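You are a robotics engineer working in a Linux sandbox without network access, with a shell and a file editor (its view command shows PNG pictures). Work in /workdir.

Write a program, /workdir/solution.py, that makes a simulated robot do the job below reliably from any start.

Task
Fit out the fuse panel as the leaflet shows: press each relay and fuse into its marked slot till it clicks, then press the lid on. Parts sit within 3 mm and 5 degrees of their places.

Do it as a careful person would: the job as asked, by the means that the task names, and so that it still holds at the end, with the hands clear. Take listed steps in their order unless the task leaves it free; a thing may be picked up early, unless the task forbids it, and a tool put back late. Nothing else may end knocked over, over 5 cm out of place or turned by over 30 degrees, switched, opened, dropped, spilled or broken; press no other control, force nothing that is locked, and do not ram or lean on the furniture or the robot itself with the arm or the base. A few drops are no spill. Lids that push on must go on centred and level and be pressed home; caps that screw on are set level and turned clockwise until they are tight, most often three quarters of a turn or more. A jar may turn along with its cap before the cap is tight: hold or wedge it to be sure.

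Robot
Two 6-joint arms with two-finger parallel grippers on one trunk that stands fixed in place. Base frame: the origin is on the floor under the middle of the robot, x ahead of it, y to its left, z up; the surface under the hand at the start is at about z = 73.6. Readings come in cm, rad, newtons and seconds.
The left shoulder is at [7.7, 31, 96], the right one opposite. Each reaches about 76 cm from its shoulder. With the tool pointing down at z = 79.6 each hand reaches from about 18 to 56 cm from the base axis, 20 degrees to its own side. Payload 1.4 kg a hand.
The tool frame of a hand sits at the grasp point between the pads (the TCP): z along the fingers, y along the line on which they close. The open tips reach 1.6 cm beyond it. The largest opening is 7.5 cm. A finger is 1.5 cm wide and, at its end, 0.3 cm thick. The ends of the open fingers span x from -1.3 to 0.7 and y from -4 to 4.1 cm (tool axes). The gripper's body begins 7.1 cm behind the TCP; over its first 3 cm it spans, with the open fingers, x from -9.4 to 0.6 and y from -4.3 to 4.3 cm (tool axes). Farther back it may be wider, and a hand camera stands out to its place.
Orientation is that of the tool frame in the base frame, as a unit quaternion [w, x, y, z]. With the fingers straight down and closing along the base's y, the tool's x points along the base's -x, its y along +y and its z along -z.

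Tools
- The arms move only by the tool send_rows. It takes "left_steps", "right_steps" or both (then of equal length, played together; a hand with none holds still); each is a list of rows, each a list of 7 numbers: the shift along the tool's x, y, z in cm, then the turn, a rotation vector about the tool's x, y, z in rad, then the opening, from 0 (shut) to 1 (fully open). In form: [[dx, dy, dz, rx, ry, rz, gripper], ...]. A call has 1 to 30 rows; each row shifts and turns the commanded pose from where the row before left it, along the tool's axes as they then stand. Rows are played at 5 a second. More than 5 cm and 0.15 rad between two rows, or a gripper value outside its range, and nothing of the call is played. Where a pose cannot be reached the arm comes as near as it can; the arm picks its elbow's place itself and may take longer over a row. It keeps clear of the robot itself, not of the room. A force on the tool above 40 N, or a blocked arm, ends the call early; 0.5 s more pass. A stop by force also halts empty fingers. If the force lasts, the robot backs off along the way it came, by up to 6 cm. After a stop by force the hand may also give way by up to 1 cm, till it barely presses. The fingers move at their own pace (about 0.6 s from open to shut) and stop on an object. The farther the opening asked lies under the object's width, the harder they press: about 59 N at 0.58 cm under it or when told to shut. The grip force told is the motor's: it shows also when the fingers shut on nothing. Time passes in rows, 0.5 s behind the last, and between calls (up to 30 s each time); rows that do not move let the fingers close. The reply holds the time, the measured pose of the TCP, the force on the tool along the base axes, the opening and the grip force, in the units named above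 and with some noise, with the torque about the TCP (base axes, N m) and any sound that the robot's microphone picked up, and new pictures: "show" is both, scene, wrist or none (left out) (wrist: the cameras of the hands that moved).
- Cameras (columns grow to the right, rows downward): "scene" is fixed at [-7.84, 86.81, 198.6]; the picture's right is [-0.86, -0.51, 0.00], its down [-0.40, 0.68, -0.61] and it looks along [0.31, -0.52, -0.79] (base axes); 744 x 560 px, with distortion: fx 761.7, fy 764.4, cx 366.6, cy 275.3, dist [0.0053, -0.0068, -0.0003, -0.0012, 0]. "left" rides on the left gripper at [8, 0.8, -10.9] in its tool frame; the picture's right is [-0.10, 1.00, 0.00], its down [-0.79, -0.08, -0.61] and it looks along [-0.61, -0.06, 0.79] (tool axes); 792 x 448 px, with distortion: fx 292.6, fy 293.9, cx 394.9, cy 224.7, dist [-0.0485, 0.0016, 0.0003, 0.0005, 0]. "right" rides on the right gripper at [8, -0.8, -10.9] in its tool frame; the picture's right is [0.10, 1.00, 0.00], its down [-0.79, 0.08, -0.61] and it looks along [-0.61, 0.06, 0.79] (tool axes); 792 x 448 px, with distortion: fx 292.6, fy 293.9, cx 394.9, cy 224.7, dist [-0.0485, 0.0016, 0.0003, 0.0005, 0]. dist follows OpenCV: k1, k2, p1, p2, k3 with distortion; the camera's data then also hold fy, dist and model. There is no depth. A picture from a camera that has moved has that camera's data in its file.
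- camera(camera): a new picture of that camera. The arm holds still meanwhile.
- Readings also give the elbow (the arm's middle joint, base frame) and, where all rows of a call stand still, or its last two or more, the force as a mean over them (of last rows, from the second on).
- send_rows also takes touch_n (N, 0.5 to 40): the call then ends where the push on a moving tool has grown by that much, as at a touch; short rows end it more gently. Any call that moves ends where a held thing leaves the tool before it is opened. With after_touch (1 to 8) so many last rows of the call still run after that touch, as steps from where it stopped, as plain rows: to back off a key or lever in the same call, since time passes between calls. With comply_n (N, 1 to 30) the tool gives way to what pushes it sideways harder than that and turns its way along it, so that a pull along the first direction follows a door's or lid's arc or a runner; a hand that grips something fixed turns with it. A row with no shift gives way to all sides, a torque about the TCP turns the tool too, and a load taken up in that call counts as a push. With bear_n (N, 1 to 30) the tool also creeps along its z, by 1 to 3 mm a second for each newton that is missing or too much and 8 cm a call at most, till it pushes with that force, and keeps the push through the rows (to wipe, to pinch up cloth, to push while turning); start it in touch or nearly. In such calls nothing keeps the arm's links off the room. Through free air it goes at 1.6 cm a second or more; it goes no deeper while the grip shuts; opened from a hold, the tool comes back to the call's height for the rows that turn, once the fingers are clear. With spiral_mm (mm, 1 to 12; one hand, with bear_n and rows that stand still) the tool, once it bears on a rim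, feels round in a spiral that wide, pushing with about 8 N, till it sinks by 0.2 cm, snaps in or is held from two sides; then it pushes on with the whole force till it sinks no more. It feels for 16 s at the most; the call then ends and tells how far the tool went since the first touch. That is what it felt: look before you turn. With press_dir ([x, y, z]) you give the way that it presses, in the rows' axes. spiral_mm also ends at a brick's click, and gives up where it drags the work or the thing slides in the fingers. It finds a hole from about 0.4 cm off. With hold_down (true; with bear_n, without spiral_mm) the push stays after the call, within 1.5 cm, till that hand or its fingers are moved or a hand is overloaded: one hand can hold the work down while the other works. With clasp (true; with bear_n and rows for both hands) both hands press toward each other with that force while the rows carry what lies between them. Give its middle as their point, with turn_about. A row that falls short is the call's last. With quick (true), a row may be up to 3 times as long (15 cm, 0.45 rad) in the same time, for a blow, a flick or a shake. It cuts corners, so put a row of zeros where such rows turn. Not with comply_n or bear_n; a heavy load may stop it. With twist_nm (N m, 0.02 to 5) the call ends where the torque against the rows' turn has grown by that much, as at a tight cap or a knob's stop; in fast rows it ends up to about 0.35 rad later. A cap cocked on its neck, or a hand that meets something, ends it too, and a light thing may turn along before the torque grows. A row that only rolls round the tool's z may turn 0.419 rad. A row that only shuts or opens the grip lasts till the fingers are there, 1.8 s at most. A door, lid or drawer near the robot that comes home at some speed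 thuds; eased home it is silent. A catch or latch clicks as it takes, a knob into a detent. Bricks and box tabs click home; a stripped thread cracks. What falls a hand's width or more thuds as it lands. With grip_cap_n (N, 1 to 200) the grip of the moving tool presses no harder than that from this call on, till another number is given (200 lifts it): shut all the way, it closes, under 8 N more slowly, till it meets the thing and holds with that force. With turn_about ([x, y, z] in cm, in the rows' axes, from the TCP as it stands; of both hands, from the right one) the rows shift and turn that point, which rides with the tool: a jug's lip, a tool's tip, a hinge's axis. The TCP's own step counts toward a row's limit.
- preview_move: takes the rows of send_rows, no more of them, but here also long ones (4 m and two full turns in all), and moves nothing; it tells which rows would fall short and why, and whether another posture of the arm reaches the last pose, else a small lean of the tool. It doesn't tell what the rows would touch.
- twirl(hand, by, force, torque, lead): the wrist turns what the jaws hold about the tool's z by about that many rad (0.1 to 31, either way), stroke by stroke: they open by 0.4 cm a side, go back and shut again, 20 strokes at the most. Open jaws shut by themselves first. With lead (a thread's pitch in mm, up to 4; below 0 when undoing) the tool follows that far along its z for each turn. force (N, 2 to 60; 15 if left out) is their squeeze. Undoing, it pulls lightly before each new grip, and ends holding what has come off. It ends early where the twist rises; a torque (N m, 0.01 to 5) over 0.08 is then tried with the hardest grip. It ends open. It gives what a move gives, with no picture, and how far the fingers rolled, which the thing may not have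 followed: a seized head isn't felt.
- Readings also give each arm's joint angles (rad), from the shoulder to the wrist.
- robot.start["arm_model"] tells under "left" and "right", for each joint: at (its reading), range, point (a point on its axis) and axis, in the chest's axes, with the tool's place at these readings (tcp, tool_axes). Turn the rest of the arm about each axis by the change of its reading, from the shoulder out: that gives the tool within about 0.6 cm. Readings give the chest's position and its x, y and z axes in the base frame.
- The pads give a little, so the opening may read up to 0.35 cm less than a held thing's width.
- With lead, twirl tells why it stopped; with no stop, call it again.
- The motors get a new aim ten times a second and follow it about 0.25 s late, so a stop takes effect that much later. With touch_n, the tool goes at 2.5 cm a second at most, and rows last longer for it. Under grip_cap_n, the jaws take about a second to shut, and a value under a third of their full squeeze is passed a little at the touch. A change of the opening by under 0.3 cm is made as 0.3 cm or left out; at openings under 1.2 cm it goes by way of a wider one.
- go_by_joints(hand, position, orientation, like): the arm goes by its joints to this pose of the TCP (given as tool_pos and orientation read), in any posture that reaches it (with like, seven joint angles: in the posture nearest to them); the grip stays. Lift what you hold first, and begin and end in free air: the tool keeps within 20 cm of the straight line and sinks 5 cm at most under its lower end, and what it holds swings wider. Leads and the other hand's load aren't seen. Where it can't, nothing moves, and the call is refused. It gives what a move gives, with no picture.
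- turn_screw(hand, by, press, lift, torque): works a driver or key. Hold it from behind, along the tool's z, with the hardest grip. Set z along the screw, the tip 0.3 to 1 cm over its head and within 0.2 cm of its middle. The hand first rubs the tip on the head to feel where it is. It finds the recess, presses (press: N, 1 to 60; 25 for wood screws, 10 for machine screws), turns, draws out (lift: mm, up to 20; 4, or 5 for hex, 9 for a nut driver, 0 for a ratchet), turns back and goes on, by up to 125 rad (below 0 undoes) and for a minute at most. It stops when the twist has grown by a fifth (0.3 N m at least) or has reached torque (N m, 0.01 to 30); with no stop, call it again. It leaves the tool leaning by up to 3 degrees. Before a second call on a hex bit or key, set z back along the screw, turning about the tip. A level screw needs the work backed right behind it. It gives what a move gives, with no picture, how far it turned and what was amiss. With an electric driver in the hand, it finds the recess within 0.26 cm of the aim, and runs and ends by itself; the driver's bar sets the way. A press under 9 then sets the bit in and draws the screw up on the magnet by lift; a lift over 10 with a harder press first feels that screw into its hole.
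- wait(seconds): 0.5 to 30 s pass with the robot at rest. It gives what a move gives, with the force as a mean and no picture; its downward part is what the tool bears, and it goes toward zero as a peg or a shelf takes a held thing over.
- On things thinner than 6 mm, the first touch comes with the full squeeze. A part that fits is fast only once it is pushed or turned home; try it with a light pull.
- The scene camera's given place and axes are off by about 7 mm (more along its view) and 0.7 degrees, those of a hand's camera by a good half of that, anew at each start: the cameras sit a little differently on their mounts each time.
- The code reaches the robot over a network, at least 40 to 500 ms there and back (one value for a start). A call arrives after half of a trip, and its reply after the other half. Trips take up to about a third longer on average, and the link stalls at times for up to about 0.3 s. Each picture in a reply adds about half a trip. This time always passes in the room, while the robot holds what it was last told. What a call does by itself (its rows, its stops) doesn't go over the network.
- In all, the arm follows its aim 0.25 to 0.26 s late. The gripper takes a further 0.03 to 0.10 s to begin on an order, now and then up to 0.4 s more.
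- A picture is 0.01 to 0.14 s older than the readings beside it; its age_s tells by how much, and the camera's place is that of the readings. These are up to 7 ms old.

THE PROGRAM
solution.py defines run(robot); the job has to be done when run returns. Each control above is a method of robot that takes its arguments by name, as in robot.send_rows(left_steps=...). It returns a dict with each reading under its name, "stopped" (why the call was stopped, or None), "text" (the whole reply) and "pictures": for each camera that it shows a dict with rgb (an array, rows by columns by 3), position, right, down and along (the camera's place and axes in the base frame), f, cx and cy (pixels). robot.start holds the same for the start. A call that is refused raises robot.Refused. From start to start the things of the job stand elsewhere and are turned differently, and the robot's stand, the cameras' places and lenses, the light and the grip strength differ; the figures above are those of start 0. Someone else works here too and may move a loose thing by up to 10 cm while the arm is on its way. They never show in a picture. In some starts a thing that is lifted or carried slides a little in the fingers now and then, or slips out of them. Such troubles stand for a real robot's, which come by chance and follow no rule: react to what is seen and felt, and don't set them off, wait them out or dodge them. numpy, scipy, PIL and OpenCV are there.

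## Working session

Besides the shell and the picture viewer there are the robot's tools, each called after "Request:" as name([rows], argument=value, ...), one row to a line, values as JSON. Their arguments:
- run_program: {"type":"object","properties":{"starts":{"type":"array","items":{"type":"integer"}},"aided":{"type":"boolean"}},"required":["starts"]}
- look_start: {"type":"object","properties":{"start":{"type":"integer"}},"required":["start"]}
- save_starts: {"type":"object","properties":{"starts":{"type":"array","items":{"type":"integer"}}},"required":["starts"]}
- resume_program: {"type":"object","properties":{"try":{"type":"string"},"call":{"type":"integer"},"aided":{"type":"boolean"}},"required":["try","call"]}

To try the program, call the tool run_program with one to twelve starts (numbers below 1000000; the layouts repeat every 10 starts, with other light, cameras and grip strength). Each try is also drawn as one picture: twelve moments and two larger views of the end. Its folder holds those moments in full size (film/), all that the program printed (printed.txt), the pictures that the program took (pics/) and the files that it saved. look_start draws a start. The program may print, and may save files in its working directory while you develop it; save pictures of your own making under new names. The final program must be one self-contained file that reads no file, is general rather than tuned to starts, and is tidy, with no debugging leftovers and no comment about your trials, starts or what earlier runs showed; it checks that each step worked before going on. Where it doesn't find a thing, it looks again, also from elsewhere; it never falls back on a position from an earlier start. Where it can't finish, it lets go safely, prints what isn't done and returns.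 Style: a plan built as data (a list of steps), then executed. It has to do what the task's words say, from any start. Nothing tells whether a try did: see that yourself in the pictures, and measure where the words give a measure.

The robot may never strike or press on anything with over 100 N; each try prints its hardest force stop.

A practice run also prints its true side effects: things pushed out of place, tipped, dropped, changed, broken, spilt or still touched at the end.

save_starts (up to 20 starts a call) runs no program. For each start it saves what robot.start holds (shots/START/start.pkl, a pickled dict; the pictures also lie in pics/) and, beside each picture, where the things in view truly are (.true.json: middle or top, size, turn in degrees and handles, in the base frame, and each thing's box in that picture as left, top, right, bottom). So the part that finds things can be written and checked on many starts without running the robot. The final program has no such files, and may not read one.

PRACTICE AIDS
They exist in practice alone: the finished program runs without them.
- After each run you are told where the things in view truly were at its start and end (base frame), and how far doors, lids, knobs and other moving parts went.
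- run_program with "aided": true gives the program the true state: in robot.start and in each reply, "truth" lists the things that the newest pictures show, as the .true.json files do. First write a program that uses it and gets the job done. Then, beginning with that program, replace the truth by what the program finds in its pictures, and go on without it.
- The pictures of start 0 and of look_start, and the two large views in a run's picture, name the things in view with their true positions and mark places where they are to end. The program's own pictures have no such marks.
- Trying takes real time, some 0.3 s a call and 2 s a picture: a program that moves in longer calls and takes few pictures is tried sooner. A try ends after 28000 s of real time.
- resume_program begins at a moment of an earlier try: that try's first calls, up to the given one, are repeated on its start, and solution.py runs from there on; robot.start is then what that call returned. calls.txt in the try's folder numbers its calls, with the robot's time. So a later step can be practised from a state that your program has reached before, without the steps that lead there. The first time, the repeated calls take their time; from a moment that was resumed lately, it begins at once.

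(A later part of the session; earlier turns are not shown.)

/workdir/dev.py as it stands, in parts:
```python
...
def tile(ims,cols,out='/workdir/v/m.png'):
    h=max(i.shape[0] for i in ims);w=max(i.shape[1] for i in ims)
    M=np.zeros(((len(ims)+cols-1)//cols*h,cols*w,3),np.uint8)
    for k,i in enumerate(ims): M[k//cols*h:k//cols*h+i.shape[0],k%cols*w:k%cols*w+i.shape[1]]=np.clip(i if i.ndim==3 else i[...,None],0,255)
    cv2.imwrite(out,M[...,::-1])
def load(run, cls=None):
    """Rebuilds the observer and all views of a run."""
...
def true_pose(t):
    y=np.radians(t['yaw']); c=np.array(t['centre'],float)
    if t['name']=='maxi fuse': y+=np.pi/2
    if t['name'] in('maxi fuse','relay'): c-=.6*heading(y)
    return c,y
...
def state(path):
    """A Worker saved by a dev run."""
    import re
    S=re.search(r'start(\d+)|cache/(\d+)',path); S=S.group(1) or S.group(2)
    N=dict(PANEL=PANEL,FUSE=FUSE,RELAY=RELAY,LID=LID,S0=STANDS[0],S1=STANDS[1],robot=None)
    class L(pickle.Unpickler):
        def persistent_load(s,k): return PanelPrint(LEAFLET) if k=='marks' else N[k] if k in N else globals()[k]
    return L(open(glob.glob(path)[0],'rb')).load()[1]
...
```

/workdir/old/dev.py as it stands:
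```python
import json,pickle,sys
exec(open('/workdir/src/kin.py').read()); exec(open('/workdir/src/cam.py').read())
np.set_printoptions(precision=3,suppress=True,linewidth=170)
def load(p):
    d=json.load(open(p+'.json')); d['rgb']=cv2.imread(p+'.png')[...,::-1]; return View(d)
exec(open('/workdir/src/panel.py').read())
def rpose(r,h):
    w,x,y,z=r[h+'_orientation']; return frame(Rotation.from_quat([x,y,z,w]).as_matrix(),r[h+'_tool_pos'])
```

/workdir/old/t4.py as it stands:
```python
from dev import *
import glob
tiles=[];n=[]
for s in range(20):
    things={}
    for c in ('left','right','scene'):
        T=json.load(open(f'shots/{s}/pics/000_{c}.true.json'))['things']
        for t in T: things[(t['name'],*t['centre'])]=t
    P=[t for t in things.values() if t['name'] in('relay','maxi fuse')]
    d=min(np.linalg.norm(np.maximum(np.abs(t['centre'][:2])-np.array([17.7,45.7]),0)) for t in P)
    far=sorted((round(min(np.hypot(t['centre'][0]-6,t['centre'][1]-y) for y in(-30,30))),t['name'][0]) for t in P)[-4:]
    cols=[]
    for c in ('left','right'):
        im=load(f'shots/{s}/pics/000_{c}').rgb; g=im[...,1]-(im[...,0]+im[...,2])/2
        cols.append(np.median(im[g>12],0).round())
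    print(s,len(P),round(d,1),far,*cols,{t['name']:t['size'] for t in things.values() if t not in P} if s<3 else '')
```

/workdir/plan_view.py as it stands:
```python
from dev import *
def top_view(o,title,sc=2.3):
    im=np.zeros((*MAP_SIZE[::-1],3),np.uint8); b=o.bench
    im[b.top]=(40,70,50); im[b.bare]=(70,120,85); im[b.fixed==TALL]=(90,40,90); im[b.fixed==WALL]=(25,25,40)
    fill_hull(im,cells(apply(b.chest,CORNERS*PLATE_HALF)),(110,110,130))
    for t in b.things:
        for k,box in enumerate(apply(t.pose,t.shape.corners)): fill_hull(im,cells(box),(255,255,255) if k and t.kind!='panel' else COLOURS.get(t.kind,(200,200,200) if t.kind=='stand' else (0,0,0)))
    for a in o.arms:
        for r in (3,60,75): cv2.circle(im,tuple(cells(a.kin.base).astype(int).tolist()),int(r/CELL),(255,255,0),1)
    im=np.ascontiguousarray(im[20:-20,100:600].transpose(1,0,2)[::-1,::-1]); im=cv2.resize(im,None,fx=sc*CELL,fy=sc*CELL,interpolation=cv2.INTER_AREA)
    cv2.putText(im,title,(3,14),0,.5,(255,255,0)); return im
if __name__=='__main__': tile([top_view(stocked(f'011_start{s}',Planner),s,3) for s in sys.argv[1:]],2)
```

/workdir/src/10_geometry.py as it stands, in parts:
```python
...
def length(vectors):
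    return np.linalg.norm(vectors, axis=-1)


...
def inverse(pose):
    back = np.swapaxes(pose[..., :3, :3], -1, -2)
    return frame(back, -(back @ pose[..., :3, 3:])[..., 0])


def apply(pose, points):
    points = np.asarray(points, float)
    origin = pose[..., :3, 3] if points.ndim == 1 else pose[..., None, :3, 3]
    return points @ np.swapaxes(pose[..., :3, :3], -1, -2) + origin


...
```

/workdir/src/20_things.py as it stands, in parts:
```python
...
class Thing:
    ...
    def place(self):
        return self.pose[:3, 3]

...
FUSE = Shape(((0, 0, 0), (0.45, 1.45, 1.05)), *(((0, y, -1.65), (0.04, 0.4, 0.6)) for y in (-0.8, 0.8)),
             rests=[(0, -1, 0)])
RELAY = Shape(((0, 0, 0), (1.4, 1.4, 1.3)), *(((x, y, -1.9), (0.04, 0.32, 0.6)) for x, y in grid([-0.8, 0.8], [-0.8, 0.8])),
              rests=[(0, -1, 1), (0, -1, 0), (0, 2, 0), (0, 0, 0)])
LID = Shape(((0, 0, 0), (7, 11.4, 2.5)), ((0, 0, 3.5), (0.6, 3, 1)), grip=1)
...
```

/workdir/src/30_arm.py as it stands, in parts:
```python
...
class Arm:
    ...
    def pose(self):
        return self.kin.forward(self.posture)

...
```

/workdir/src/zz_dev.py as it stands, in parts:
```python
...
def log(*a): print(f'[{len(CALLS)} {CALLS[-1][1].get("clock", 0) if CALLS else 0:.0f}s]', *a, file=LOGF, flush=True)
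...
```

Request:
run_program(starts=[0,20,1,11,2,12,3,4,14,5,15,45], aided=true)

```text
start 0: the program ran to its end; ended at 134 s after 39 calls; force stops 0; side effects: none; picture: runs/020_start0/film.png
truly, at the start (base frame, cm): relay middle [37.2, -12.6, 75.0], turned 27.0 degrees; relay middle [54.8, -14.0, 75.0], turned 147.0 degrees; relay middle [32.6, 5.9, 75.0], turned 5.0 degrees; relay middle [34.0, -34.1, 75.0], turned 79.0 degrees; relay middle [25.9, -12.4, 75.0], turned 34.0 degrees; maxi fuse middle [33.1, 38.6, 74.0], turned -39.0 degrees; maxi fuse middle [62.8, 4.3, 74.0], turned 76.0 degrees; maxi fuse middle [35.8, 46.2, 74.0], turned 20.0 degrees; maxi fuse middle [55.1, 33.9, 74.0], turned 12.0 degrees; maxi fuse middle [30.8, 32.9, 74.0], turned 89.0 degrees; maxi fuse middle [62.3, 28.4, 74.0], turned 125.0 degrees; maxi fuse middle [64.8, 20.3, 74.0], turned -127.0 degrees; maxi fuse middle [33.1, 16.4, 74.0], turned 99.0 degrees; maxi fuse middle [56.4, 48.1, 74.0], turned 10.0 degrees; maxi fuse middle [37.9, 53.0, 74.0], turned 59.0 degrees; fuse panel lid middle [71.6, -31.2, 77.1], turned 52.0 degrees
truly, at the end (base frame, cm): relay middle [37.2, -12.6, 75.0], turned 27.0 degrees; relay middle [54.8, -14.0, 75.0], turned 147.0 degrees; relay middle [32.6, 5.9, 75.0], turned 5.0 degrees; relay middle [34.0, -34.1, 75.0], turned 79.0 degrees; relay middle [25.9, -12.4, 75.0], turned 34.0 degrees; maxi fuse middle [33.1, 38.6, 74.0], turned -39.0 degrees; maxi fuse middle [62.8, 4.3, 74.0], turned 76.0 degrees; maxi fuse middle [35.8, 46.2, 74.0], turned 20.0 degrees; maxi fuse middle [55.1, 33.9, 74.0], turned 12.0 degrees; maxi fuse middle [30.8, 32.9, 74.0], turned 89.0 degrees; maxi fuse middle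 [62.3, 28.4, 74.0], turned 125.0 degrees; maxi fuse middle [64.8, 20.3, 74.0], turned -127.0 degrees; maxi fuse middle [33.1, 16.4, 74.0], turned 99.0 degrees; maxi fuse middle [56.4, 48.1, 74.0], turned 10.0 degrees; maxi fuse middle [37.9, 53.0, 74.0], turned 59.0 degrees; fuse panel lid middle [71.6, -31.2, 77.1], turned 52.0 degrees

start 20: the program ran to its end; ended at 148 s after 38 calls; force stops 0; side effects: none; picture: runs/020_start20/film.png
truly, at the start (base frame, cm): relay middle [39.7, -37.4, 76.2], turned 27.0 degrees; relay middle [57.3, -38.9, 76.2], turned 147.0 degrees; relay middle [35.1, -19.0, 76.2], turned 5.0 degrees; relay middle [36.6, -58.9, 76.2], turned 79.0 degrees; relay middle [28.4, -37.3, 76.2], turned 34.0 degrees; maxi fuse middle [35.6, 13.7, 75.2], turned -39.0 degrees; maxi fuse middle [65.3, -20.5, 75.2], turned 76.0 degrees; maxi fuse middle [38.3, 21.3, 75.2], turned 20.0 degrees; maxi fuse middle [57.6, 9.0, 75.2], turned 12.0 degrees; maxi fuse middle [33.3, 8.0, 75.2], turned 89.0 degrees; maxi fuse middle [64.8, 3.6, 75.2], turned 125.0 degrees; maxi fuse middle [67.3, -4.5, 75.2], turned -127.0 degrees; maxi fuse middle [35.6, -8.5, 75.2], turned 99.0 degrees; maxi fuse middle [58.9, 23.2, 75.2], turned 10.0 degrees; maxi fuse middle [40.4, 28.1, 75.2], turned 60.0 degrees; fuse panel lid middle [74.1, -56.0, 78.3], turned 52.0 degrees
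truly, at the end (base frame, cm): relay middle [39.7, -37.4, 76.2], turned 27.0 degrees; relay middle [57.3, -38.9, 76.2], turned 147.0 degrees; relay middle [35.1, -19.0, 76.2], turned 5.0 degrees; relay middle [36.6, -58.9, 76.2], turned 79.0 degrees; relay middle [28.4, -37.3, 76.2], turned 34.0 degrees; maxi fuse middle [35.6, 13.7, 75.2], turned -39.0 degrees; maxi fuse middle [65.3, -20.5, 75.2], turned 76.0 degrees; maxi fuse middle [38.3, 21.3, 75.2], turned 20.0 degrees; maxi fuse middle [57.6, 9.0, 75.2], turned 12.0 degrees; maxi fuse middle [33.3, 8.0, 75.2], turned 89.0 degrees; maxi fuse middle [64.8, 3.6, 75.2], turned 125.0 degrees; maxi fuse middle [67.3, -4.5, 75.2], turned -127.0 degrees; maxi fuse middle [35.6, -8.5, 75.2], turned 99.0 degrees; maxi fuse middle [58.9, 23.2, 75.2], turned 10.0 degrees; maxi fuse middle [40.4, 28.1, 75.2], turned 60.0 degrees; fuse panel lid middle [74.1, -56.0, 78.3], turned 52.0 degrees

start 1: the program ran to its end; ended at 134 s after 37 calls; force stops 0; side effects: none; picture: runs/020_start1/film.png
truly, at the start (base frame, cm): relay middle [41.9, -23.2, 76.4], turned 117.0 degrees; relay middle [34.1, -53.5, 76.4], turned 109.0 degrees; relay middle [9.1, -54.3, 76.4], turned 167.0 degrees; relay middle [36.1, -30.8, 76.4], turned -131.0 degrees; relay middle [33.9, -45.2, 76.4], turned -164.0 degrees; maxi fuse middle [66.8, -0.4, 75.4], turned -131.0 degrees; maxi fuse middle [66.3, -45.6, 75.4], turned -47.0 degrees; maxi fuse middle [90.4, -4.1, 75.4], turned 13.0 degrees; maxi fuse middle [83.6, -34.4, 75.4], turned 57.0 degrees; maxi fuse middle [77.6, -30.6, 75.4], turned -31.0 degrees; maxi fuse middle [55.4, -14.6, 75.4], turned -114.0 degrees; maxi fuse middle [82.3, -5.7,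 75.4], turned -125.0 degrees; maxi fuse middle [47.7, -8.2, 75.4], turned -133.0 degrees; maxi fuse middle [49.0, -22.7, 75.4], turned 112.0 degrees; maxi fuse middle [63.3, -6.5, 75.4], turned 125.0 degrees; fuse panel lid middle [24.9, -70.9, 78.5], turned 42.0 degrees
truly, at the end (base frame, cm): relay middle [41.9, -23.2, 76.4], turned 117.0 degrees; relay middle [34.1, -53.5, 76.4], turned 109.0 degrees; relay middle [9.1, -54.3, 76.4], turned 167.0 degrees; relay middle [36.1, -30.8, 76.4], turned -131.0 degrees; relay middle [33.9, -45.2, 76.4], turned -164.0 degrees; maxi fuse middle [66.8, -0.4, 75.4], turned -131.0 degrees; maxi fuse middle [66.3, -45.6, 75.4], turned -47.0 degrees; maxi fuse middle [90.4, -4.1, 75.4], turned 13.0 degrees; maxi fuse middle [83.6, -34.4, 75.4], turned 57.0 degrees; maxi fuse middle [77.6, -30.6, 75.4], turned -31.0 degrees; maxi fuse middle [55.4, -14.6, 75.4], turned -114.0 degrees; maxi fuse middle [82.3, -5.7, 75.4], turned -125.0 degrees; maxi fuse middle [47.7, -8.2, 75.4], turned -133.0 degrees; maxi fuse middle [49.0, -22.7, 75.4], turned 112.0 degrees; maxi fuse middle [63.3, -6.5, 75.4], turned 125.0 degrees; fuse panel lid middle [24.9, -70.9, 78.5], turned 42.0 degrees

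start 11: the program ran to its end; ended at 139 s after 39 calls; force stops 0; side effects: none; picture: runs/020_start11/film.png
truly, at the start (base frame, cm): relay middle [36.7, -10.5, 75.2], turned 162.0 degrees; relay middle [52.5, -37.5, 75.2], turned 154.0 degrees; relay middle [35.4, -55.7, 75.2], turned -148.0 degrees; relay middle [37.9, -20.0, 75.2], turned -86.0 degrees; relay middle [46.5, -31.7, 75.2], turned -119.0 degrees; maxi fuse middle [38.1, 23.2, 74.3], turned -86.0 degrees; maxi fuse middle [69.7, -9.1, 74.3], turned -2.0 degrees; maxi fuse middle [57.5, 37.3, 74.3], turned 58.0 degrees; maxi fuse middle [74.0, 11.0, 74.3], turned 102.0 degrees; maxi fuse middle [67.1, 9.5, 74.3], turned 14.0 degrees; maxi fuse middle [40.1, 5.1, 74.3], turned -69.0 degrees; maxi fuse middle [52.9, 30.4, 74.3], turned -81.0 degrees; maxi fuse middle [30.1, 4.2, 74.3], turned -88.0 degrees; maxi fuse middle [41.3, -5.2, 74.3], turned 157.0 degrees; maxi fuse middle [40.0, 16.4, 74.3], turned 170.0 degrees; fuse panel lid middle [58.3, -56.3, 77.3], turned 87.0 degrees
truly, at the end (base frame, cm): relay middle [36.7, -10.5, 75.2], turned 162.0 degrees; relay middle [52.5, -37.5, 75.2], turned 154.0 degrees; relay middle [35.4, -55.7, 75.2], turned -148.0 degrees; relay middle [37.9, -20.0, 75.2], turned -86.0 degrees; relay middle [46.5, -31.7, 75.2], turned -119.0 degrees; maxi fuse middle [38.1, 23.2, 74.3], turned -86.0 degrees; maxi fuse middle [69.7, -9.1, 74.3], turned -2.0 degrees; maxi fuse middle [57.5, 37.3, 74.3], turned 58.0 degrees; maxi fuse middle [74.0, 11.0, 74.3], turned 102.0 degrees; maxi fuse middle [67.1, 9.5, 74.3], turned 14.0 degrees; maxi fuse middle [40.1, 5.1, 74.3], turned -69.0 degrees; maxi fuse middle [52.9, 30.4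, 74.3], turned -81.0 degrees; maxi fuse middle [30.1, 4.2, 74.3], turned -88.0 degrees; maxi fuse middle [41.3, -5.2, 74.3], turned 157.0 degrees; maxi fuse middle [40.0, 16.4, 74.3], turned 170.0 degrees; fuse panel lid middle [58.3, -56.3, 77.3], turned 87.0 degrees

start 2: the program ran to its end; ended at 128 s after 37 calls; force stops 0; side effects: none; picture: runs/020_start2/film.png
truly, at the start (base frame, cm): relay middle [30.0, -20.1, 75.7], turned -12.0 degrees; relay middle [48.4, -12.9, 76.0], turned -88.0 degrees; relay middle [31.3, -29.7, 75.7], turned -85.0 degrees; relay middle [35.6, 3.1, 75.7], turned 49.0 degrees; relay middle [32.3, -3.8, 75.7], turned -63.0 degrees; maxi fuse middle [67.2, -4.5, 74.7], turned -4.0 degrees; maxi fuse middle [54.7, 19.0, 74.7], turned 167.0 degrees; maxi fuse middle [70.7, 31.8, 74.7], turned -97.0 degrees; maxi fuse middle [61.1, 27.0, 74.7], turned 154.0 degrees; maxi fuse middle [37.7, 11.1, 74.7], turned 102.0 degrees; maxi fuse middle [26.7, 9.8, 74.7], turned 3.0 degrees; maxi fuse middle [63.4, 13.6, 74.7], turned -16.0 degrees; maxi fuse middle [41.0, 19.0, 74.7], turned 96.0 degrees; maxi fuse middle [61.0, 21.6, 74.7], turned 175.0 degrees; maxi fuse middle [26.9, 43.6, 74.7], turned -27.0 degrees; fuse panel lid middle [64.0, -30.3, 77.8], turned 96.0 degrees
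truly, at the end (base frame, cm): relay middle [30.0, -20.1, 75.7], turned -12.0 degrees; relay middle [48.4, -12.9, 76.0], turned -88.0 degrees; relay middle [31.3, -29.7, 75.7], turned -85.0 degrees; relay middle [35.6, 3.1, 75.7], turned 49.0 degrees; relay middle [32.3, -3.8, 75.7], turned -63.0 degrees; maxi fuse middle [67.2, -4.5, 74.7], turned -4.0 degrees; maxi fuse middle [54.7, 19.0, 74.7], turned 167.0 degrees; maxi fuse middle [70.7, 31.8, 74.7], turned -97.0 degrees; maxi fuse middle [61.1, 27.0, 74.7], turned 154.0 degrees; maxi fuse middle [37.7, 11.1, 74.7], turned 102.0 degrees; maxi fuse middle [26.7, 9.8, 74.7], turned 3.0 degrees; maxi fuse middle [63.4, 13.6, 74.7], turned -16.0 degrees; maxi fuse middle [41.0, 19.0, 74.7], turned 96.0 degrees; maxi fuse middle [61.0, 21.6, 74.7], turned 175.0 degrees; maxi fuse middle [26.9, 43.6, 74.7], turned -27.0 degrees; fuse panel lid middle [64.0, -30.3, 77.8], turned 96.0 degrees

start 12: the program ran to its end; ended at 133 s after 38 calls; force stops 0; side effects: none; picture: runs/020_start12/film.png
truly, at the start (base frame, cm): relay middle [45.0, -19.6, 76.4], turned -12.0 degrees; relay middle [63.4, -12.4, 76.6], turned -88.0 degrees; relay middle [46.3, -29.2, 76.4], turned -85.0 degrees; relay middle [50.6, 3.6, 76.4], turned 49.0 degrees; relay middle [47.3, -3.3, 76.4], turned -63.0 degrees; maxi fuse middle [82.2, -4.0, 75.4], turned -4.0 degrees; maxi fuse middle [69.7, 19.4, 75.4], turned 167.0 degrees; maxi fuse middle [85.7, 32.3, 75.4], turned -97.0 degrees; maxi fuse middle [76.1, 27.5, 75.4], turned 154.0 degrees; maxi fuse middle [52.7, 11.6, 75.4], turned 102.0 degrees; maxi fuse middle [41.7, 10.3, 75.4], turned 3.0 degrees; maxi fuse middle [78.4, 14.1, 75.4],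 turned -16.0 degrees; maxi fuse middle [56.0, 19.4, 75.4], turned 96.0 degrees; maxi fuse middle [76.0, 22.1, 75.4], turned 175.0 degrees; maxi fuse middle [41.9, 44.1, 75.4], turned -27.0 degrees; fuse panel lid middle [79.0, -29.8, 78.5], turned 96.0 degrees
truly, at the end (base frame, cm): relay middle [45.0, -19.6, 76.4], turned -12.0 degrees; relay middle [63.4, -12.4, 76.6], turned -88.0 degrees; relay middle [46.3, -29.2, 76.4], turned -85.0 degrees; relay middle [50.6, 3.6, 76.4], turned 49.0 degrees; relay middle [47.3, -3.3, 76.4], turned -63.0 degrees; maxi fuse middle [82.2, -4.0, 75.4], turned -4.0 degrees; maxi fuse middle [69.7, 19.4, 75.4], turned 167.0 degrees; maxi fuse middle [85.7, 32.3, 75.4], turned -97.0 degrees; maxi fuse middle [76.1, 27.5, 75.4], turned 154.0 degrees; maxi fuse middle [52.7, 11.6, 75.4], turned 102.0 degrees; maxi fuse middle [41.7, 10.3, 75.4], turned 3.0 degrees; maxi fuse middle [78.4, 14.1, 75.4], turned -16.0 degrees; maxi fuse middle [56.0, 19.4, 75.4], turned 96.0 degrees; maxi fuse middle [76.0, 22.1, 75.4], turned 175.0 degrees; maxi fuse middle [41.9, 44.1, 75.4], turned -27.0 degrees; fuse panel lid middle [79.0, -29.8, 78.5], turned 96.0 degrees

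start 3: the program ran to its end; ended at 128 s after 37 calls; force stops 0; side effects: none; picture: runs/020_start3/film.png
truly, at the start (base frame, cm): relay middle [60.9, -24.9, 75.0], turned -143.0 degrees; relay middle [21.8, -31.7, 75.0], turned -157.0 degrees; relay middle [20.8, -39.2, 75.0], turned -144.0 degrees; relay middle [28.1, -10.7, 75.0], turned -27.0 degrees; relay middle [50.3, -27.6, 75.1], turned -131.0 degrees; maxi fuse middle [36.5, 6.0, 74.0], turned 100.0 degrees; maxi fuse middle [61.0, 38.2, 74.0], turned 94.0 degrees; maxi fuse middle [36.6, 37.7, 74.0], turned -22.0 degrees; maxi fuse middle [69.6, 15.6, 74.0], turned -88.0 degrees; maxi fuse middle [57.4, 29.9, 74.0], turned 82.0 degrees; maxi fuse middle [27.2, 15.3, 74.0], turned -12.0 degrees; maxi fuse middle [62.5, 12.3, 74.0], turned -10.0 degrees; maxi fuse middle [43.2, 8.2, 74.0], turned -142.0 degrees; maxi fuse middle [64.9, -12.7, 74.0], turned 99.0 degrees; maxi fuse middle [65.3, 2.6, 74.0], turned -64.0 degrees; fuse panel lid middle [54.8, -43.8, 77.1], turned -96.0 degrees
truly, at the end (base frame, cm): relay middle [60.9, -24.9, 75.0], turned -143.0 degrees; relay middle [21.8, -31.7, 75.0], turned -157.0 degrees; relay middle [20.8, -39.2, 75.0], turned -144.0 degrees; relay middle [28.1, -10.7, 75.0], turned -27.0 degrees; relay middle [50.3, -27.6, 75.1], turned -131.0 degrees; maxi fuse middle [36.5, 6.0, 74.0], turned 100.0 degrees; maxi fuse middle [61.0, 38.2, 74.0], turned 94.0 degrees; maxi fuse middle [36.6, 37.7, 74.0], turned -22.0 degrees; maxi fuse middle [69.6, 15.6, 74.0], turned -88.0 degrees; maxi fuse middle [57.4, 29.9, 74.0], turned 82.0 degrees; maxi fuse middle [27.2, 15.3, 74.0], turned -12.0 degrees; maxi fuse middle [62.5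, 12.3, 74.0], turned -10.0 degrees; maxi fuse middle [43.2, 8.2, 74.0], turned -142.0 degrees; maxi fuse middle [64.9, -12.7, 74.0], turned 99.0 degrees; maxi fuse middle [65.3, 2.6, 74.0], turned -64.0 degrees; fuse panel lid middle [54.8, -43.8, 77.1], turned -96.0 degrees

start 4: the program ran to its end; ended at 108 s after 34 calls; force stops 0; side effects: none; picture: runs/020_start4/film.png
truly, at the start (base frame, cm): relay middle [74.2, 29.6, 76.1], turned -105.0 degrees; relay middle [51.9, 49.5, 76.1], turned 136.0 degrees; relay middle [44.0, 44.1, 76.4], turned -16.0 degrees; relay middle [29.4, 37.7, 76.1], turned -78.0 degrees; maxi fuse middle [18.9, 74.8, 75.2], turned -83.0 degrees; maxi fuse middle [37.5, 39.0, 75.2], turned -123.0 degrees; maxi fuse middle [24.2, 42.0, 75.2], turned 34.0 degrees; maxi fuse middle [1.8, 49.7, 75.2], turned -70.0 degrees; maxi fuse middle [39.1, 69.1, 75.2], turned 49.0 degrees; maxi fuse middle [12.4, 47.0, 75.2], turned 8.0 degrees; maxi fuse middle [19.6, 89.3, 75.2], turned -7.0 degrees; maxi fuse middle [11.7, 91.0, 75.2], turned -58.0 degrees; maxi fuse middle [14.5, 53.9, 75.2], turned 158.0 degrees; maxi fuse middle [20.7, 48.5, 75.2], turned -114.0 degrees; fuse panel lid middle [75.6, 50.1, 78.2], turned -5.0 degrees; fuse stand middle [6.4, 69.3, 75.6], turned -30.0 degrees
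truly, at the end (base frame, cm): relay middle [74.2, 29.6, 76.1], turned -105.0 degrees; relay middle [51.9, 49.5, 76.1], turned 136.0 degrees; relay middle [44.0, 44.1, 76.4], turned -16.0 degrees; relay middle [50.2, 22.4, 76.1], turned 98.0 degrees; relay middle [29.4, 37.7, 76.1], turned -78.0 degrees; maxi fuse middle [18.9, 74.8, 75.2], turned -83.0 degrees; maxi fuse middle [37.5, 39.0, 75.2], turned -123.0 degrees; maxi fuse middle [24.2, 42.0, 75.2], turned 34.0 degrees; maxi fuse middle [1.8, 49.7, 75.2], turned -70.0 degrees; maxi fuse middle [39.1, 69.1, 75.2], turned 49.0 degrees; maxi fuse middle [12.4, 47.0, 75.2], turned 8.0 degrees; maxi fuse middle [19.6, 89.3, 75.2], turned -7.0 degrees; maxi fuse middle [11.7, 91.0, 75.2], turned -58.0 degrees; maxi fuse middle [14.5, 53.9, 75.2], turned 158.0 degrees; maxi fuse middle [20.7, 48.5, 75.2], turned -114.0 degrees; fuse panel lid middle [75.6, 50.1, 78.2], turned -5.0 degrees

start 14: the program ran to its end; ended at 134 s after 39 calls; force stops 0; side effects: none; picture: runs/020_start14/film.png
truly, at the start (base frame, cm): relay middle [61.2, -24.4, 75.5], turned -150.0 degrees; relay middle [59.5, 5.4, 75.5], turned 91.0 degrees; relay middle [50.1, 7.2, 75.8], turned -61.0 degrees; relay middle [39.1, -12.5, 75.5], turned 53.0 degrees; relay middle [35.3, 13.0, 75.5], turned -123.0 degrees; maxi fuse middle [54.0, 46.6, 74.6], turned -128.0 degrees; maxi fuse middle [41.9, 8.2, 74.6], turned -168.0 degrees; maxi fuse middle [34.6, 19.7, 74.6], turned -11.0 degrees; maxi fuse middle [24.1, 41.0, 74.6], turned -115.0 degrees; maxi fuse middle [64.3, 28.3, 74.6], turned 4.0 degrees; maxi fuse middle [29.7, 31.6, 74.6], turned -37.0 degrees; maxi fuse middle [64.8, 56.4, 74.6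], turned -52.0 degrees; maxi fuse middle [60.3, 63.2, 74.6], turned -103.0 degrees; maxi fuse middle [36.1, 34.9, 74.6], turned 113.0 degrees; maxi fuse middle [36.7, 26.8, 74.6], turned -159.0 degrees; fuse panel lid middle [76.7, -10.9, 77.6], turned -50.0 degrees
truly, at the end (base frame, cm): relay middle [61.2, -24.4, 75.5], turned -150.0 degrees; relay middle [59.5, 5.4, 75.5], turned 91.0 degrees; relay middle [50.1, 7.2, 75.8], turned -61.0 degrees; relay middle [39.1, -12.5, 75.5], turned 53.0 degrees; relay middle [35.3, 13.0, 75.5], turned -123.0 degrees; maxi fuse middle [54.0, 46.6, 74.6], turned -128.0 degrees; maxi fuse middle [41.9, 8.2, 74.6], turned -168.0 degrees; maxi fuse middle [34.6, 19.7, 74.6], turned -11.0 degrees; maxi fuse middle [64.3, 28.3, 74.6], turned 4.0 degrees; maxi fuse middle [29.7, 31.6, 74.6], turned -37.0 degrees; maxi fuse middle [64.8, 56.4, 74.6], turned -52.0 degrees; maxi fuse middle [60.3, 63.2, 74.6], turned -103.0 degrees; maxi fuse middle [36.1, 34.9, 74.6], turned 113.0 degrees; maxi fuse middle [36.7, 26.8, 74.6], turned -159.0 degrees; fuse panel lid middle [76.7, -10.9, 77.6], turned -50.0 degrees; relay stand middle [50.8, -7.9, 75.0], turned -75.0 degrees

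start 5: the program ran to its end; ended at 124 s after 37 calls; force stops 0; side effects: none; picture: runs/020_start5/film.png
truly, at the start (base frame, cm): relay middle [48.6, -55.3, 74.7], turned -41.0 degrees; relay middle [35.5, -5.1, 74.7], turned 137.0 degrees; relay middle [26.5, -17.8, 74.7], turned -51.0 degrees; relay middle [62.3, -16.7, 74.7], turned 171.0 degrees; relay middle [42.5, -18.6, 74.9], turned -91.0 degrees; maxi fuse middle [37.9, 1.1, 73.7], turned -68.0 degrees; maxi fuse middle [34.9, -16.3, 73.7], turned 126.0 degrees; maxi fuse middle [36.9, 9.2, 73.7], turned -174.0 degrees; maxi fuse middle [61.6, 12.7, 73.7], turned 17.0 degrees; maxi fuse middle [57.0, 18.6, 73.7], turned 71.0 degrees; maxi fuse middle [31.6, 21.7, 73.7], turned 51.0 degrees; maxi fuse middle [50.7, 12.1, 73.7], turned 61.0 degrees; maxi fuse middle [61.1, 4.8, 73.7], turned -5.0 degrees; maxi fuse middle [68.4, 27.7, 73.7], turned -104.0 degrees; maxi fuse middle [58.3, 28.0, 73.7], turned -44.0 degrees; fuse panel lid middle [53.8, -32.8, 76.8], turned -89.0 degrees
truly, at the end (base frame, cm): relay middle [48.6, -55.3, 74.7], turned -41.0 degrees; relay middle [35.5, -5.1, 74.7], turned 137.0 degrees; relay middle [26.5, -17.8, 74.7], turned -51.0 degrees; relay middle [62.3, -16.7, 74.7], turned 171.0 degrees; relay middle [42.5, -18.6, 74.9], turned -91.0 degrees; maxi fuse middle [37.9, 1.1, 73.7], turned -68.0 degrees; maxi fuse middle [34.9, -16.3, 73.7], turned 126.0 degrees; maxi fuse middle [36.9, 9.2, 73.7], turned -174.0 degrees; maxi fuse middle [61.6, 12.7, 73.7], turned 17.0 degrees; maxi fuse middle [57.0, 18.6, 73.7], turned 71.0 degrees; maxi fuse middle [31.6, 21.7, 73.7], turned 51.0 degrees; maxi fuse middle [50.7, 12.1, 73.7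], turned 61.0 degrees; maxi fuse middle [61.1, 4.8, 73.7], turned -5.0 degrees; maxi fuse middle [68.4, 27.7, 73.7], turned -104.0 degrees; maxi fuse middle [58.3, 28.0, 73.7], turned -44.0 degrees; fuse panel lid middle [53.8, -32.8, 76.8], turned -89.0 degrees

start 15: the program ran to its end; ended at 153 s after 38 calls; force stops 0; side effects: none; picture: runs/020_start15/film.png
truly, at the start (base frame, cm): relay middle [53.9, -40.4, 75.8], turned -41.0 degrees; relay middle [40.8, 9.8, 75.8], turned 137.0 degrees; relay middle [31.8, -2.9, 75.8], turned -51.0 degrees; relay middle [67.6, -1.8, 75.8], turned 171.0 degrees; relay middle [47.8, -3.7, 76.1], turned -91.0 degrees; maxi fuse middle [43.2, 16.0, 74.9], turned -68.0 degrees; maxi fuse middle [40.2, -1.4, 74.9], turned 126.0 degrees; maxi fuse middle [42.2, 24.1, 74.9], turned -174.0 degrees; maxi fuse middle [66.9, 27.6, 74.9], turned 17.0 degrees; maxi fuse middle [62.3, 33.4, 74.9], turned 71.0 degrees; maxi fuse middle [37.0, 36.6, 74.9], turned 51.0 degrees; maxi fuse middle [56.0, 27.0, 74.9], turned 61.0 degrees; maxi fuse middle [66.4, 19.7, 74.9], turned -5.0 degrees; maxi fuse middle [73.7, 42.6, 74.9], turned -104.0 degrees; maxi fuse middle [63.7, 42.9, 74.9], turned -44.0 degrees; fuse panel lid middle [59.1, -17.9, 77.9], turned -89.0 degrees
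truly, at the end (base frame, cm): relay middle [53.9, -40.4, 75.8], turned -41.0 degrees; relay middle [40.8, 9.8, 75.8], turned 137.0 degrees; relay middle [31.8, -2.9, 75.8], turned -51.0 degrees; relay middle [67.6, -1.8, 75.8], turned 171.0 degrees; relay middle [47.8, -3.7, 76.1], turned -91.0 degrees; maxi fuse middle [43.2, 16.0, 74.9], turned -68.0 degrees; maxi fuse middle [40.2, -1.4, 74.9], turned 126.0 degrees; maxi fuse middle [42.2, 24.1, 74.9], turned -174.0 degrees; maxi fuse middle [66.9, 27.6, 74.9], turned 17.0 degrees; maxi fuse middle [37.0, 36.6, 74.9], turned 51.0 degrees; maxi fuse middle [56.0, 27.0, 74.9], turned 61.0 degrees; maxi fuse middle [66.4, 19.7, 74.9], turned -5.0 degrees; maxi fuse middle [73.7, 42.6, 74.9], turned -104.0 degrees; maxi fuse middle [63.7, 42.9, 74.9], turned -44.0 degrees; fuse panel lid middle [59.1, -17.9, 77.9], turned -89.0 degrees; fuse panel leaflet middle [85.5, 10.0, 87.7], turned -80.0 degrees

start 45: the program ran to its end; ended at 133 s after 39 calls; force stops 0; side effects: none; picture: runs/020_start45/film.png
truly, at the start (base frame, cm): relay middle [53.2, -70.4, 76.1], turned -41.0 degrees; relay middle [40.2, -20.2, 76.1], turned 137.0 degrees; relay middle [31.2, -32.9, 76.1], turned -51.0 degrees; relay middle [66.9, -31.8, 76.1], turned 171.0 degrees; relay middle [47.2, -33.7, 76.4], turned -91.0 degrees; maxi fuse middle [42.6, -14.0, 75.1], turned -68.0 degrees; maxi fuse middle [39.6, -31.4, 75.1], turned 126.0 degrees; maxi fuse middle [41.5, -5.9, 75.1], turned -174.0 degrees; maxi fuse middle [66.2, -2.4, 75.1], turned 17.0 degrees; maxi fuse middle [61.7, 3.5, 75.1], turned 71.0 degrees; maxi fuse middle [36.3, 6.6, 75.1], turned 51.0 degrees; maxi fuse middle [55.3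, -3.0, 75.1], turned 61.0 degrees; maxi fuse middle [65.8, -10.3, 75.1], turned -5.0 degrees; maxi fuse middle [73.1, 12.6, 75.1], turned -104.0 degrees; maxi fuse middle [63.0, 12.9, 75.1], turned -44.0 degrees; fuse panel lid middle [58.5, -47.9, 78.2], turned -89.0 degrees
truly, at the end (base frame, cm): relay middle [40.2, -20.2, 76.1], turned 137.0 degrees; relay middle [31.2, -32.9, 76.1], turned -51.0 degrees; relay middle [66.9, -31.8, 76.1], turned 171.0 degrees; relay middle [47.2, -33.7, 76.4], turned -91.0 degrees; maxi fuse middle [42.6, -14.0, 75.1], turned -68.0 degrees; maxi fuse middle [39.6, -31.4, 75.1], turned 126.0 degrees; maxi fuse middle [41.5, -5.9, 75.1], turned -174.0 degrees; maxi fuse middle [66.2, -2.4, 75.1], turned 17.0 degrees; maxi fuse middle [61.7, 3.5, 75.1], turned 71.0 degrees; maxi fuse middle [36.3, 6.6, 75.1], turned 51.0 degrees; maxi fuse middle [55.3, -3.0, 75.1], turned 61.0 degrees; maxi fuse middle [65.8, -10.3, 75.1], turned -5.0 degrees; maxi fuse middle [73.1, 12.6, 75.1], turned -104.0 degrees; maxi fuse middle [63.0, 12.9, 75.1], turned -44.0 degrees; fuse panel lid middle [58.5, -47.9, 78.2], turned -89.0 degrees; fuse stand middle [53.9, 11.1, 75.6], turned -91.0 degrees
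```

```bash
cd /workdir && cat > stock.py <<'EOF'
"""stock.py RUN: compares found things (cache) with truth"""
from dev import *
for f in sorted(glob.glob(f'runs/{sys.argv[1]}_start*/log.pkl')):
    S=f.split('start')[1].split('/')[0]; W=state(f'cache/{S}.pkl'); d=pickle.load(open(f,'rb'))
    T={}
    for r in [d['start']]+[c[1] for c in d['calls'][:36]]:
        for t in r.get('truth',[]):
            if t['name'] in('relay','maxi fuse','fuse panel lid'): T[(t['name'],*np.round(t['centre'][:2]))]=t
    T=list(T.values()); P=np.array([true_pose(t)[0] for t in T]); Y=[true_pose(t)[1] for t in T]
    things=[t for t in W.bench.things if t.shape in(FUSE,RELAY,LID)]; Q=np.array([t.place for t in things])
    c=Q[:,0]+1j*Q[:,1]; p=P[:,0]+1j*P[:,1]; a,b=1,0
    for _ in range(5):
        k=np.abs((a*c+b)[:,None]-p).argmin(1); e=np.abs(a*c+b-p[k]); g=e<max(1,2*np.median(e))
        a=((p[k]-p[k][g].mean())*np.conj(c-c[g].mean()))[g].sum(); a/=abs(a); b=p[k][g].mean()-a*c[g].mean()
    bad=[]
    for t,j,x in zip(things,k,e):
        dy=(np.degrees(np.arctan2(-t.pose[1,2],-t.pose[0,2])+np.angle(a)-Y[j])+180)%360-180 if t.shape is not LID else 0
        if x>.8 or abs(dy)>15: bad.append((t.kind,t.place[:2].round(),round(x,1),round(dy),'lost'*t.lost))
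    print(S,len(W.bench.things),f'med {np.median(e):.2f}',[t.kind for t in things if t.lost],bad,'MAIN',[tuple(apply(inverse(W.panel.pose),t.place)[:2].round().tolist()) for t in things if t.kind=='MAIN'])
EOF
python3 stock.py 020; python3 t4.py
```

```text
0 19 med 0.07 [] [] MAIN [(-19.0, -0.0)]
1 19 med 0.09 ['MAIN'] [] MAIN [(-8.0, -46.0)]
11 19 med 0.08 [] [] MAIN [(-8.0, -46.0)]
0 11s 19 [] 28 moves 8:fr(-29,61|2) 9:fr(-29,61|2) 14:fl(-29,61|2) 20:fr(61,61|1)
20 19s 19 [] 36 moves 20:dr(20,20|5)[72 d14 r0.7] 20:fr(53,53|1)
1 12s 19 ['MAIN'] 28 moves 4:dr[61 d14 r0.0] 4:dr(37,37|8)[61 d10 r0.0] 7:fr(-29,61|2) 8:fr(-29,61|1) 20:fr(34,34|1)
11 15s 19 [] 23 moves 7:fr(-29,61|2) 8:fr(-29,61|1) 11:FAIL 13:FAIL 19:fl(-29,61|1) 20:fr(48,48|1)
2 14s 19 [] 31 moves 4:dl[57 d10 r0.0] 4:dl(37,37|8)[57 d4 r0.0] 7:fr(-29,61|1) 20:fr(48,48|1)
12 26s 19 [] 25 moves 5:fl(-29,61|2) 6:cr(42,42|9) 6:fl(-29,61|2) 7:FAIL 8:fr(-29,61|2) 10:fl(-33,57|1) 11:FAIL 12:FAIL 13:FAIL 14:fr(-29,61|1) 15:fl(-33,57|1) 16:fl(-29,61|1) 17:fr(-29,61|1) 18:FAIL 20:fr(61,61|2)
3 21s 19 ['MAIN'] 31 moves 4:dr(3,3|7)[17 d14 r0.0] 4:dl[44 d14 r0.0] 4:dl[44 d7 r0.0] 12:fl(-33,57|1) 19:fl(-29,61|1) 20:fr(34,34|1)
14 21s 19 [] 37 moves 4:dl[58 d14 r0.0] 4:dl(32,32|8)[58 d10 r0.0] 4:dl(37,37|7)[52 d4 r0.0] 4:dl(37,37|8)[59 d10 r0.0] 20:dr(20,20|6)[73 d10 r0.7] 20:cr(61,61|3) 20:fl(34,34|1)
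15 26s 19 ['FAN'] 36 moves 4:dr(20,20|16)[68 d14 r0.7] 4:dr(20,20|16)[68 d14 r0.7] 4:dr(20,20|8)[66 d14 r0.7] 18:fl(-29,61|1) 19:fl(-29,61|2) 20:fr(61,61|1)
4 35s 19 ['30 A', '30 A'] 33 moves 4:dl[23 d7 r0.0] 4:dl(-20,-20|7)[23 d10 r0.0] 4:dl(25,25|9)[67 d14 r0.7] 10:dl(37,37|13)[51 d7 r0.0] 10:dl(37,37|15)[52 d3 r0.0] 10:FAIL 13:fl(-33,57|3) 15:dl(-20,-20|15)[24 d10 r0.0] 15:dl(-26,-26|15)[26 d2 r0.0] 15:FAIL 16:dl(37,37|13)[60 d10 r0.0] 16:dl(37,37|15)[60 d14 r0.0] 16:FAIL 20:fl(61,61|5)
5 17s 19 ['FAN'] 29 moves 5:fl(-33,57|2) 14:fl(-29,61|2) 18:fl(-29,61|2) 19:fl(-29,61|2) 20:fr(42,42|1)
45 29s 19 ['FAN'] 30 moves 11:FAIL 13:FAIL 19:fr(-29,61|2) 20:fr(42,42|1)Traceback (most recent call last):
  File "/workdir/stock.py", line 18, in <module>
    if x>.8 or abs(dy)>15: bad.append((t.kind,t.place[:2].round(),round(x,1),round(dy),'lost'*t.lost))
                                                                                       ~~~~~~^~~~~~~
TypeError: can't multiply sequence by non-int of type 'numpy.bool'
```

```bash
cd /workdir && sed -i "s/'lost'\*t.lost/'lost'*bool(t.lost)/" stock.py && python3 stock.py 020 | sed 's/np.float64//g; s/array//g'; cat > /tmp/a.py <<'EOF'
from dev import *
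from plan_view import top_view
ims=[]
for S in (1,11,12,4):
    o=state(f'cache/{S}.pkl')
    print(S,[(t.kind,*t.place[:2].round().tolist(),round(min(length((t.place-a.kin.base)[:2]) for a in o.arms))) for t in o.bench.things if t.shape is FUSE])
    ims.append(top_view(o,str(S),2.6))
tile(ims,2)
EOF
python3 - < /tmp/a.py
```

```text
0 19 med 0.07 [] [] MAIN [(-19.0, -0.0)]
1 19 med 0.09 ['MAIN'] [] MAIN [(-8.0, -46.0)]
11 19 med 0.08 [] [] MAIN [(-8.0, -46.0)]
12 19 med 0.08 [] [('FAN', ([ 63., -16.]), (1.4), 148, '')] MAIN [(-21.0, -30.0)]
14 19 med 0.08 [] [('MAIN', ([49.,  7.]), (1.0), 102, '')] MAIN [(-5.0, -16.0)]
15 19 med 0.09 ['FAN'] [('FAN', ([ 53., -41.]), (0.2), 180, 'lost'), ('PUMP', ([49., -5.]), (1.3), -152, '')] MAIN [(-24.0, -14.0)]
2 19 med 0.09 [] [('FAN', ([ 48., -16.]), (1.3), 151, '')] MAIN [(-21.0, -30.0)]
20 19 med 0.09 [] [] MAIN [(-19.0, -0.0)]
3 19 med 0.09 ['MAIN'] [] MAIN [(-22.0, -32.0)]
4 19 med 0.07 ['30 A', '30 A'] [('MAIN', ([43., 44.]), (1.1), 103, '')] MAIN [(-5.0, -16.0)]
45 19 med 0.09 ['FAN'] [('FAN', ([ 52., -70.]), (0.3), 178, 'lost'), ('PUMP', ([ 48., -35.]), (1.4), -152, '')] MAIN [(-24.0, -14.0)]
5 19 med 0.06 ['FAN'] [('FAN', ([ 48., -56.]), (0.2), 179, 'lost'), ('PUMP', ([ 43., -20.]), (1.4), -152, '')] MAIN [(-24.0, -14.0)]
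1 [('20 A', 54.0, -14.0, 50), ('30 A', 46.0, -8.0, 46), ('30 A', 46.0, -8.0, 46), ('50 A', 49.0, -23.0, 43), ('20 A', 54.0, -14.0, 50), ('60 A', 65.0, -0.0, 67), ('40 A', 65.0, -46.0, 61), ('50 A', 49.0, -23.0, 43), ('40 A', 65.0, -46.0, 61), ('60 A', 65.0, -0.0, 67)]
11 [('20 A', 39.0, 17.0, 36), ('30 A', 52.0, 30.0, 46), ('30 A', 52.0, 30.0, 46), ('50 A', 41.0, -5.0, 43), ('20 A', 39.0, 17.0, 36), ('60 A', 37.0, 23.0, 31), ('40 A', 69.0, -10.0, 66), ('50 A', 41.0, -5.0, 43), ('40 A', 69.0, -10.0, 66), ('60 A', 37.0, 23.0, 31)]
12 [('20 A', 43.0, 8.0, 43), ('30 A', 58.0, 17.0, 53), ('30 A', 58.0, 17.0, 53), ('50 A', 77.0, 19.0, 72), ('20 A', 43.0, 8.0, 43), ('60 A', 54.0, 9.0, 52), ('40 A', 71.0, 17.0, 66), ('50 A', 77.0, 19.0, 72), ('40 A', 71.0, 17.0, 66), ('60 A', 54.0, 9.0, 52)]
4 [('20 A', 19.0, 49.0, 23), ('30 A', 18.0, 89.0, 60), ('30 A', 18.0, 89.0, 60), ('50 A', 24.0, 42.0, 21), ('20 A', 19.0, 49.0, 23), ('60 A', 39.0, 69.0, 51), ('40 A', 36.0, 39.0, 32), ('50 A', 24.0, 42.0, 21), ('40 A', 36.0, 39.0, 32), ('60 A', 39.0, 69.0, 51)]
```

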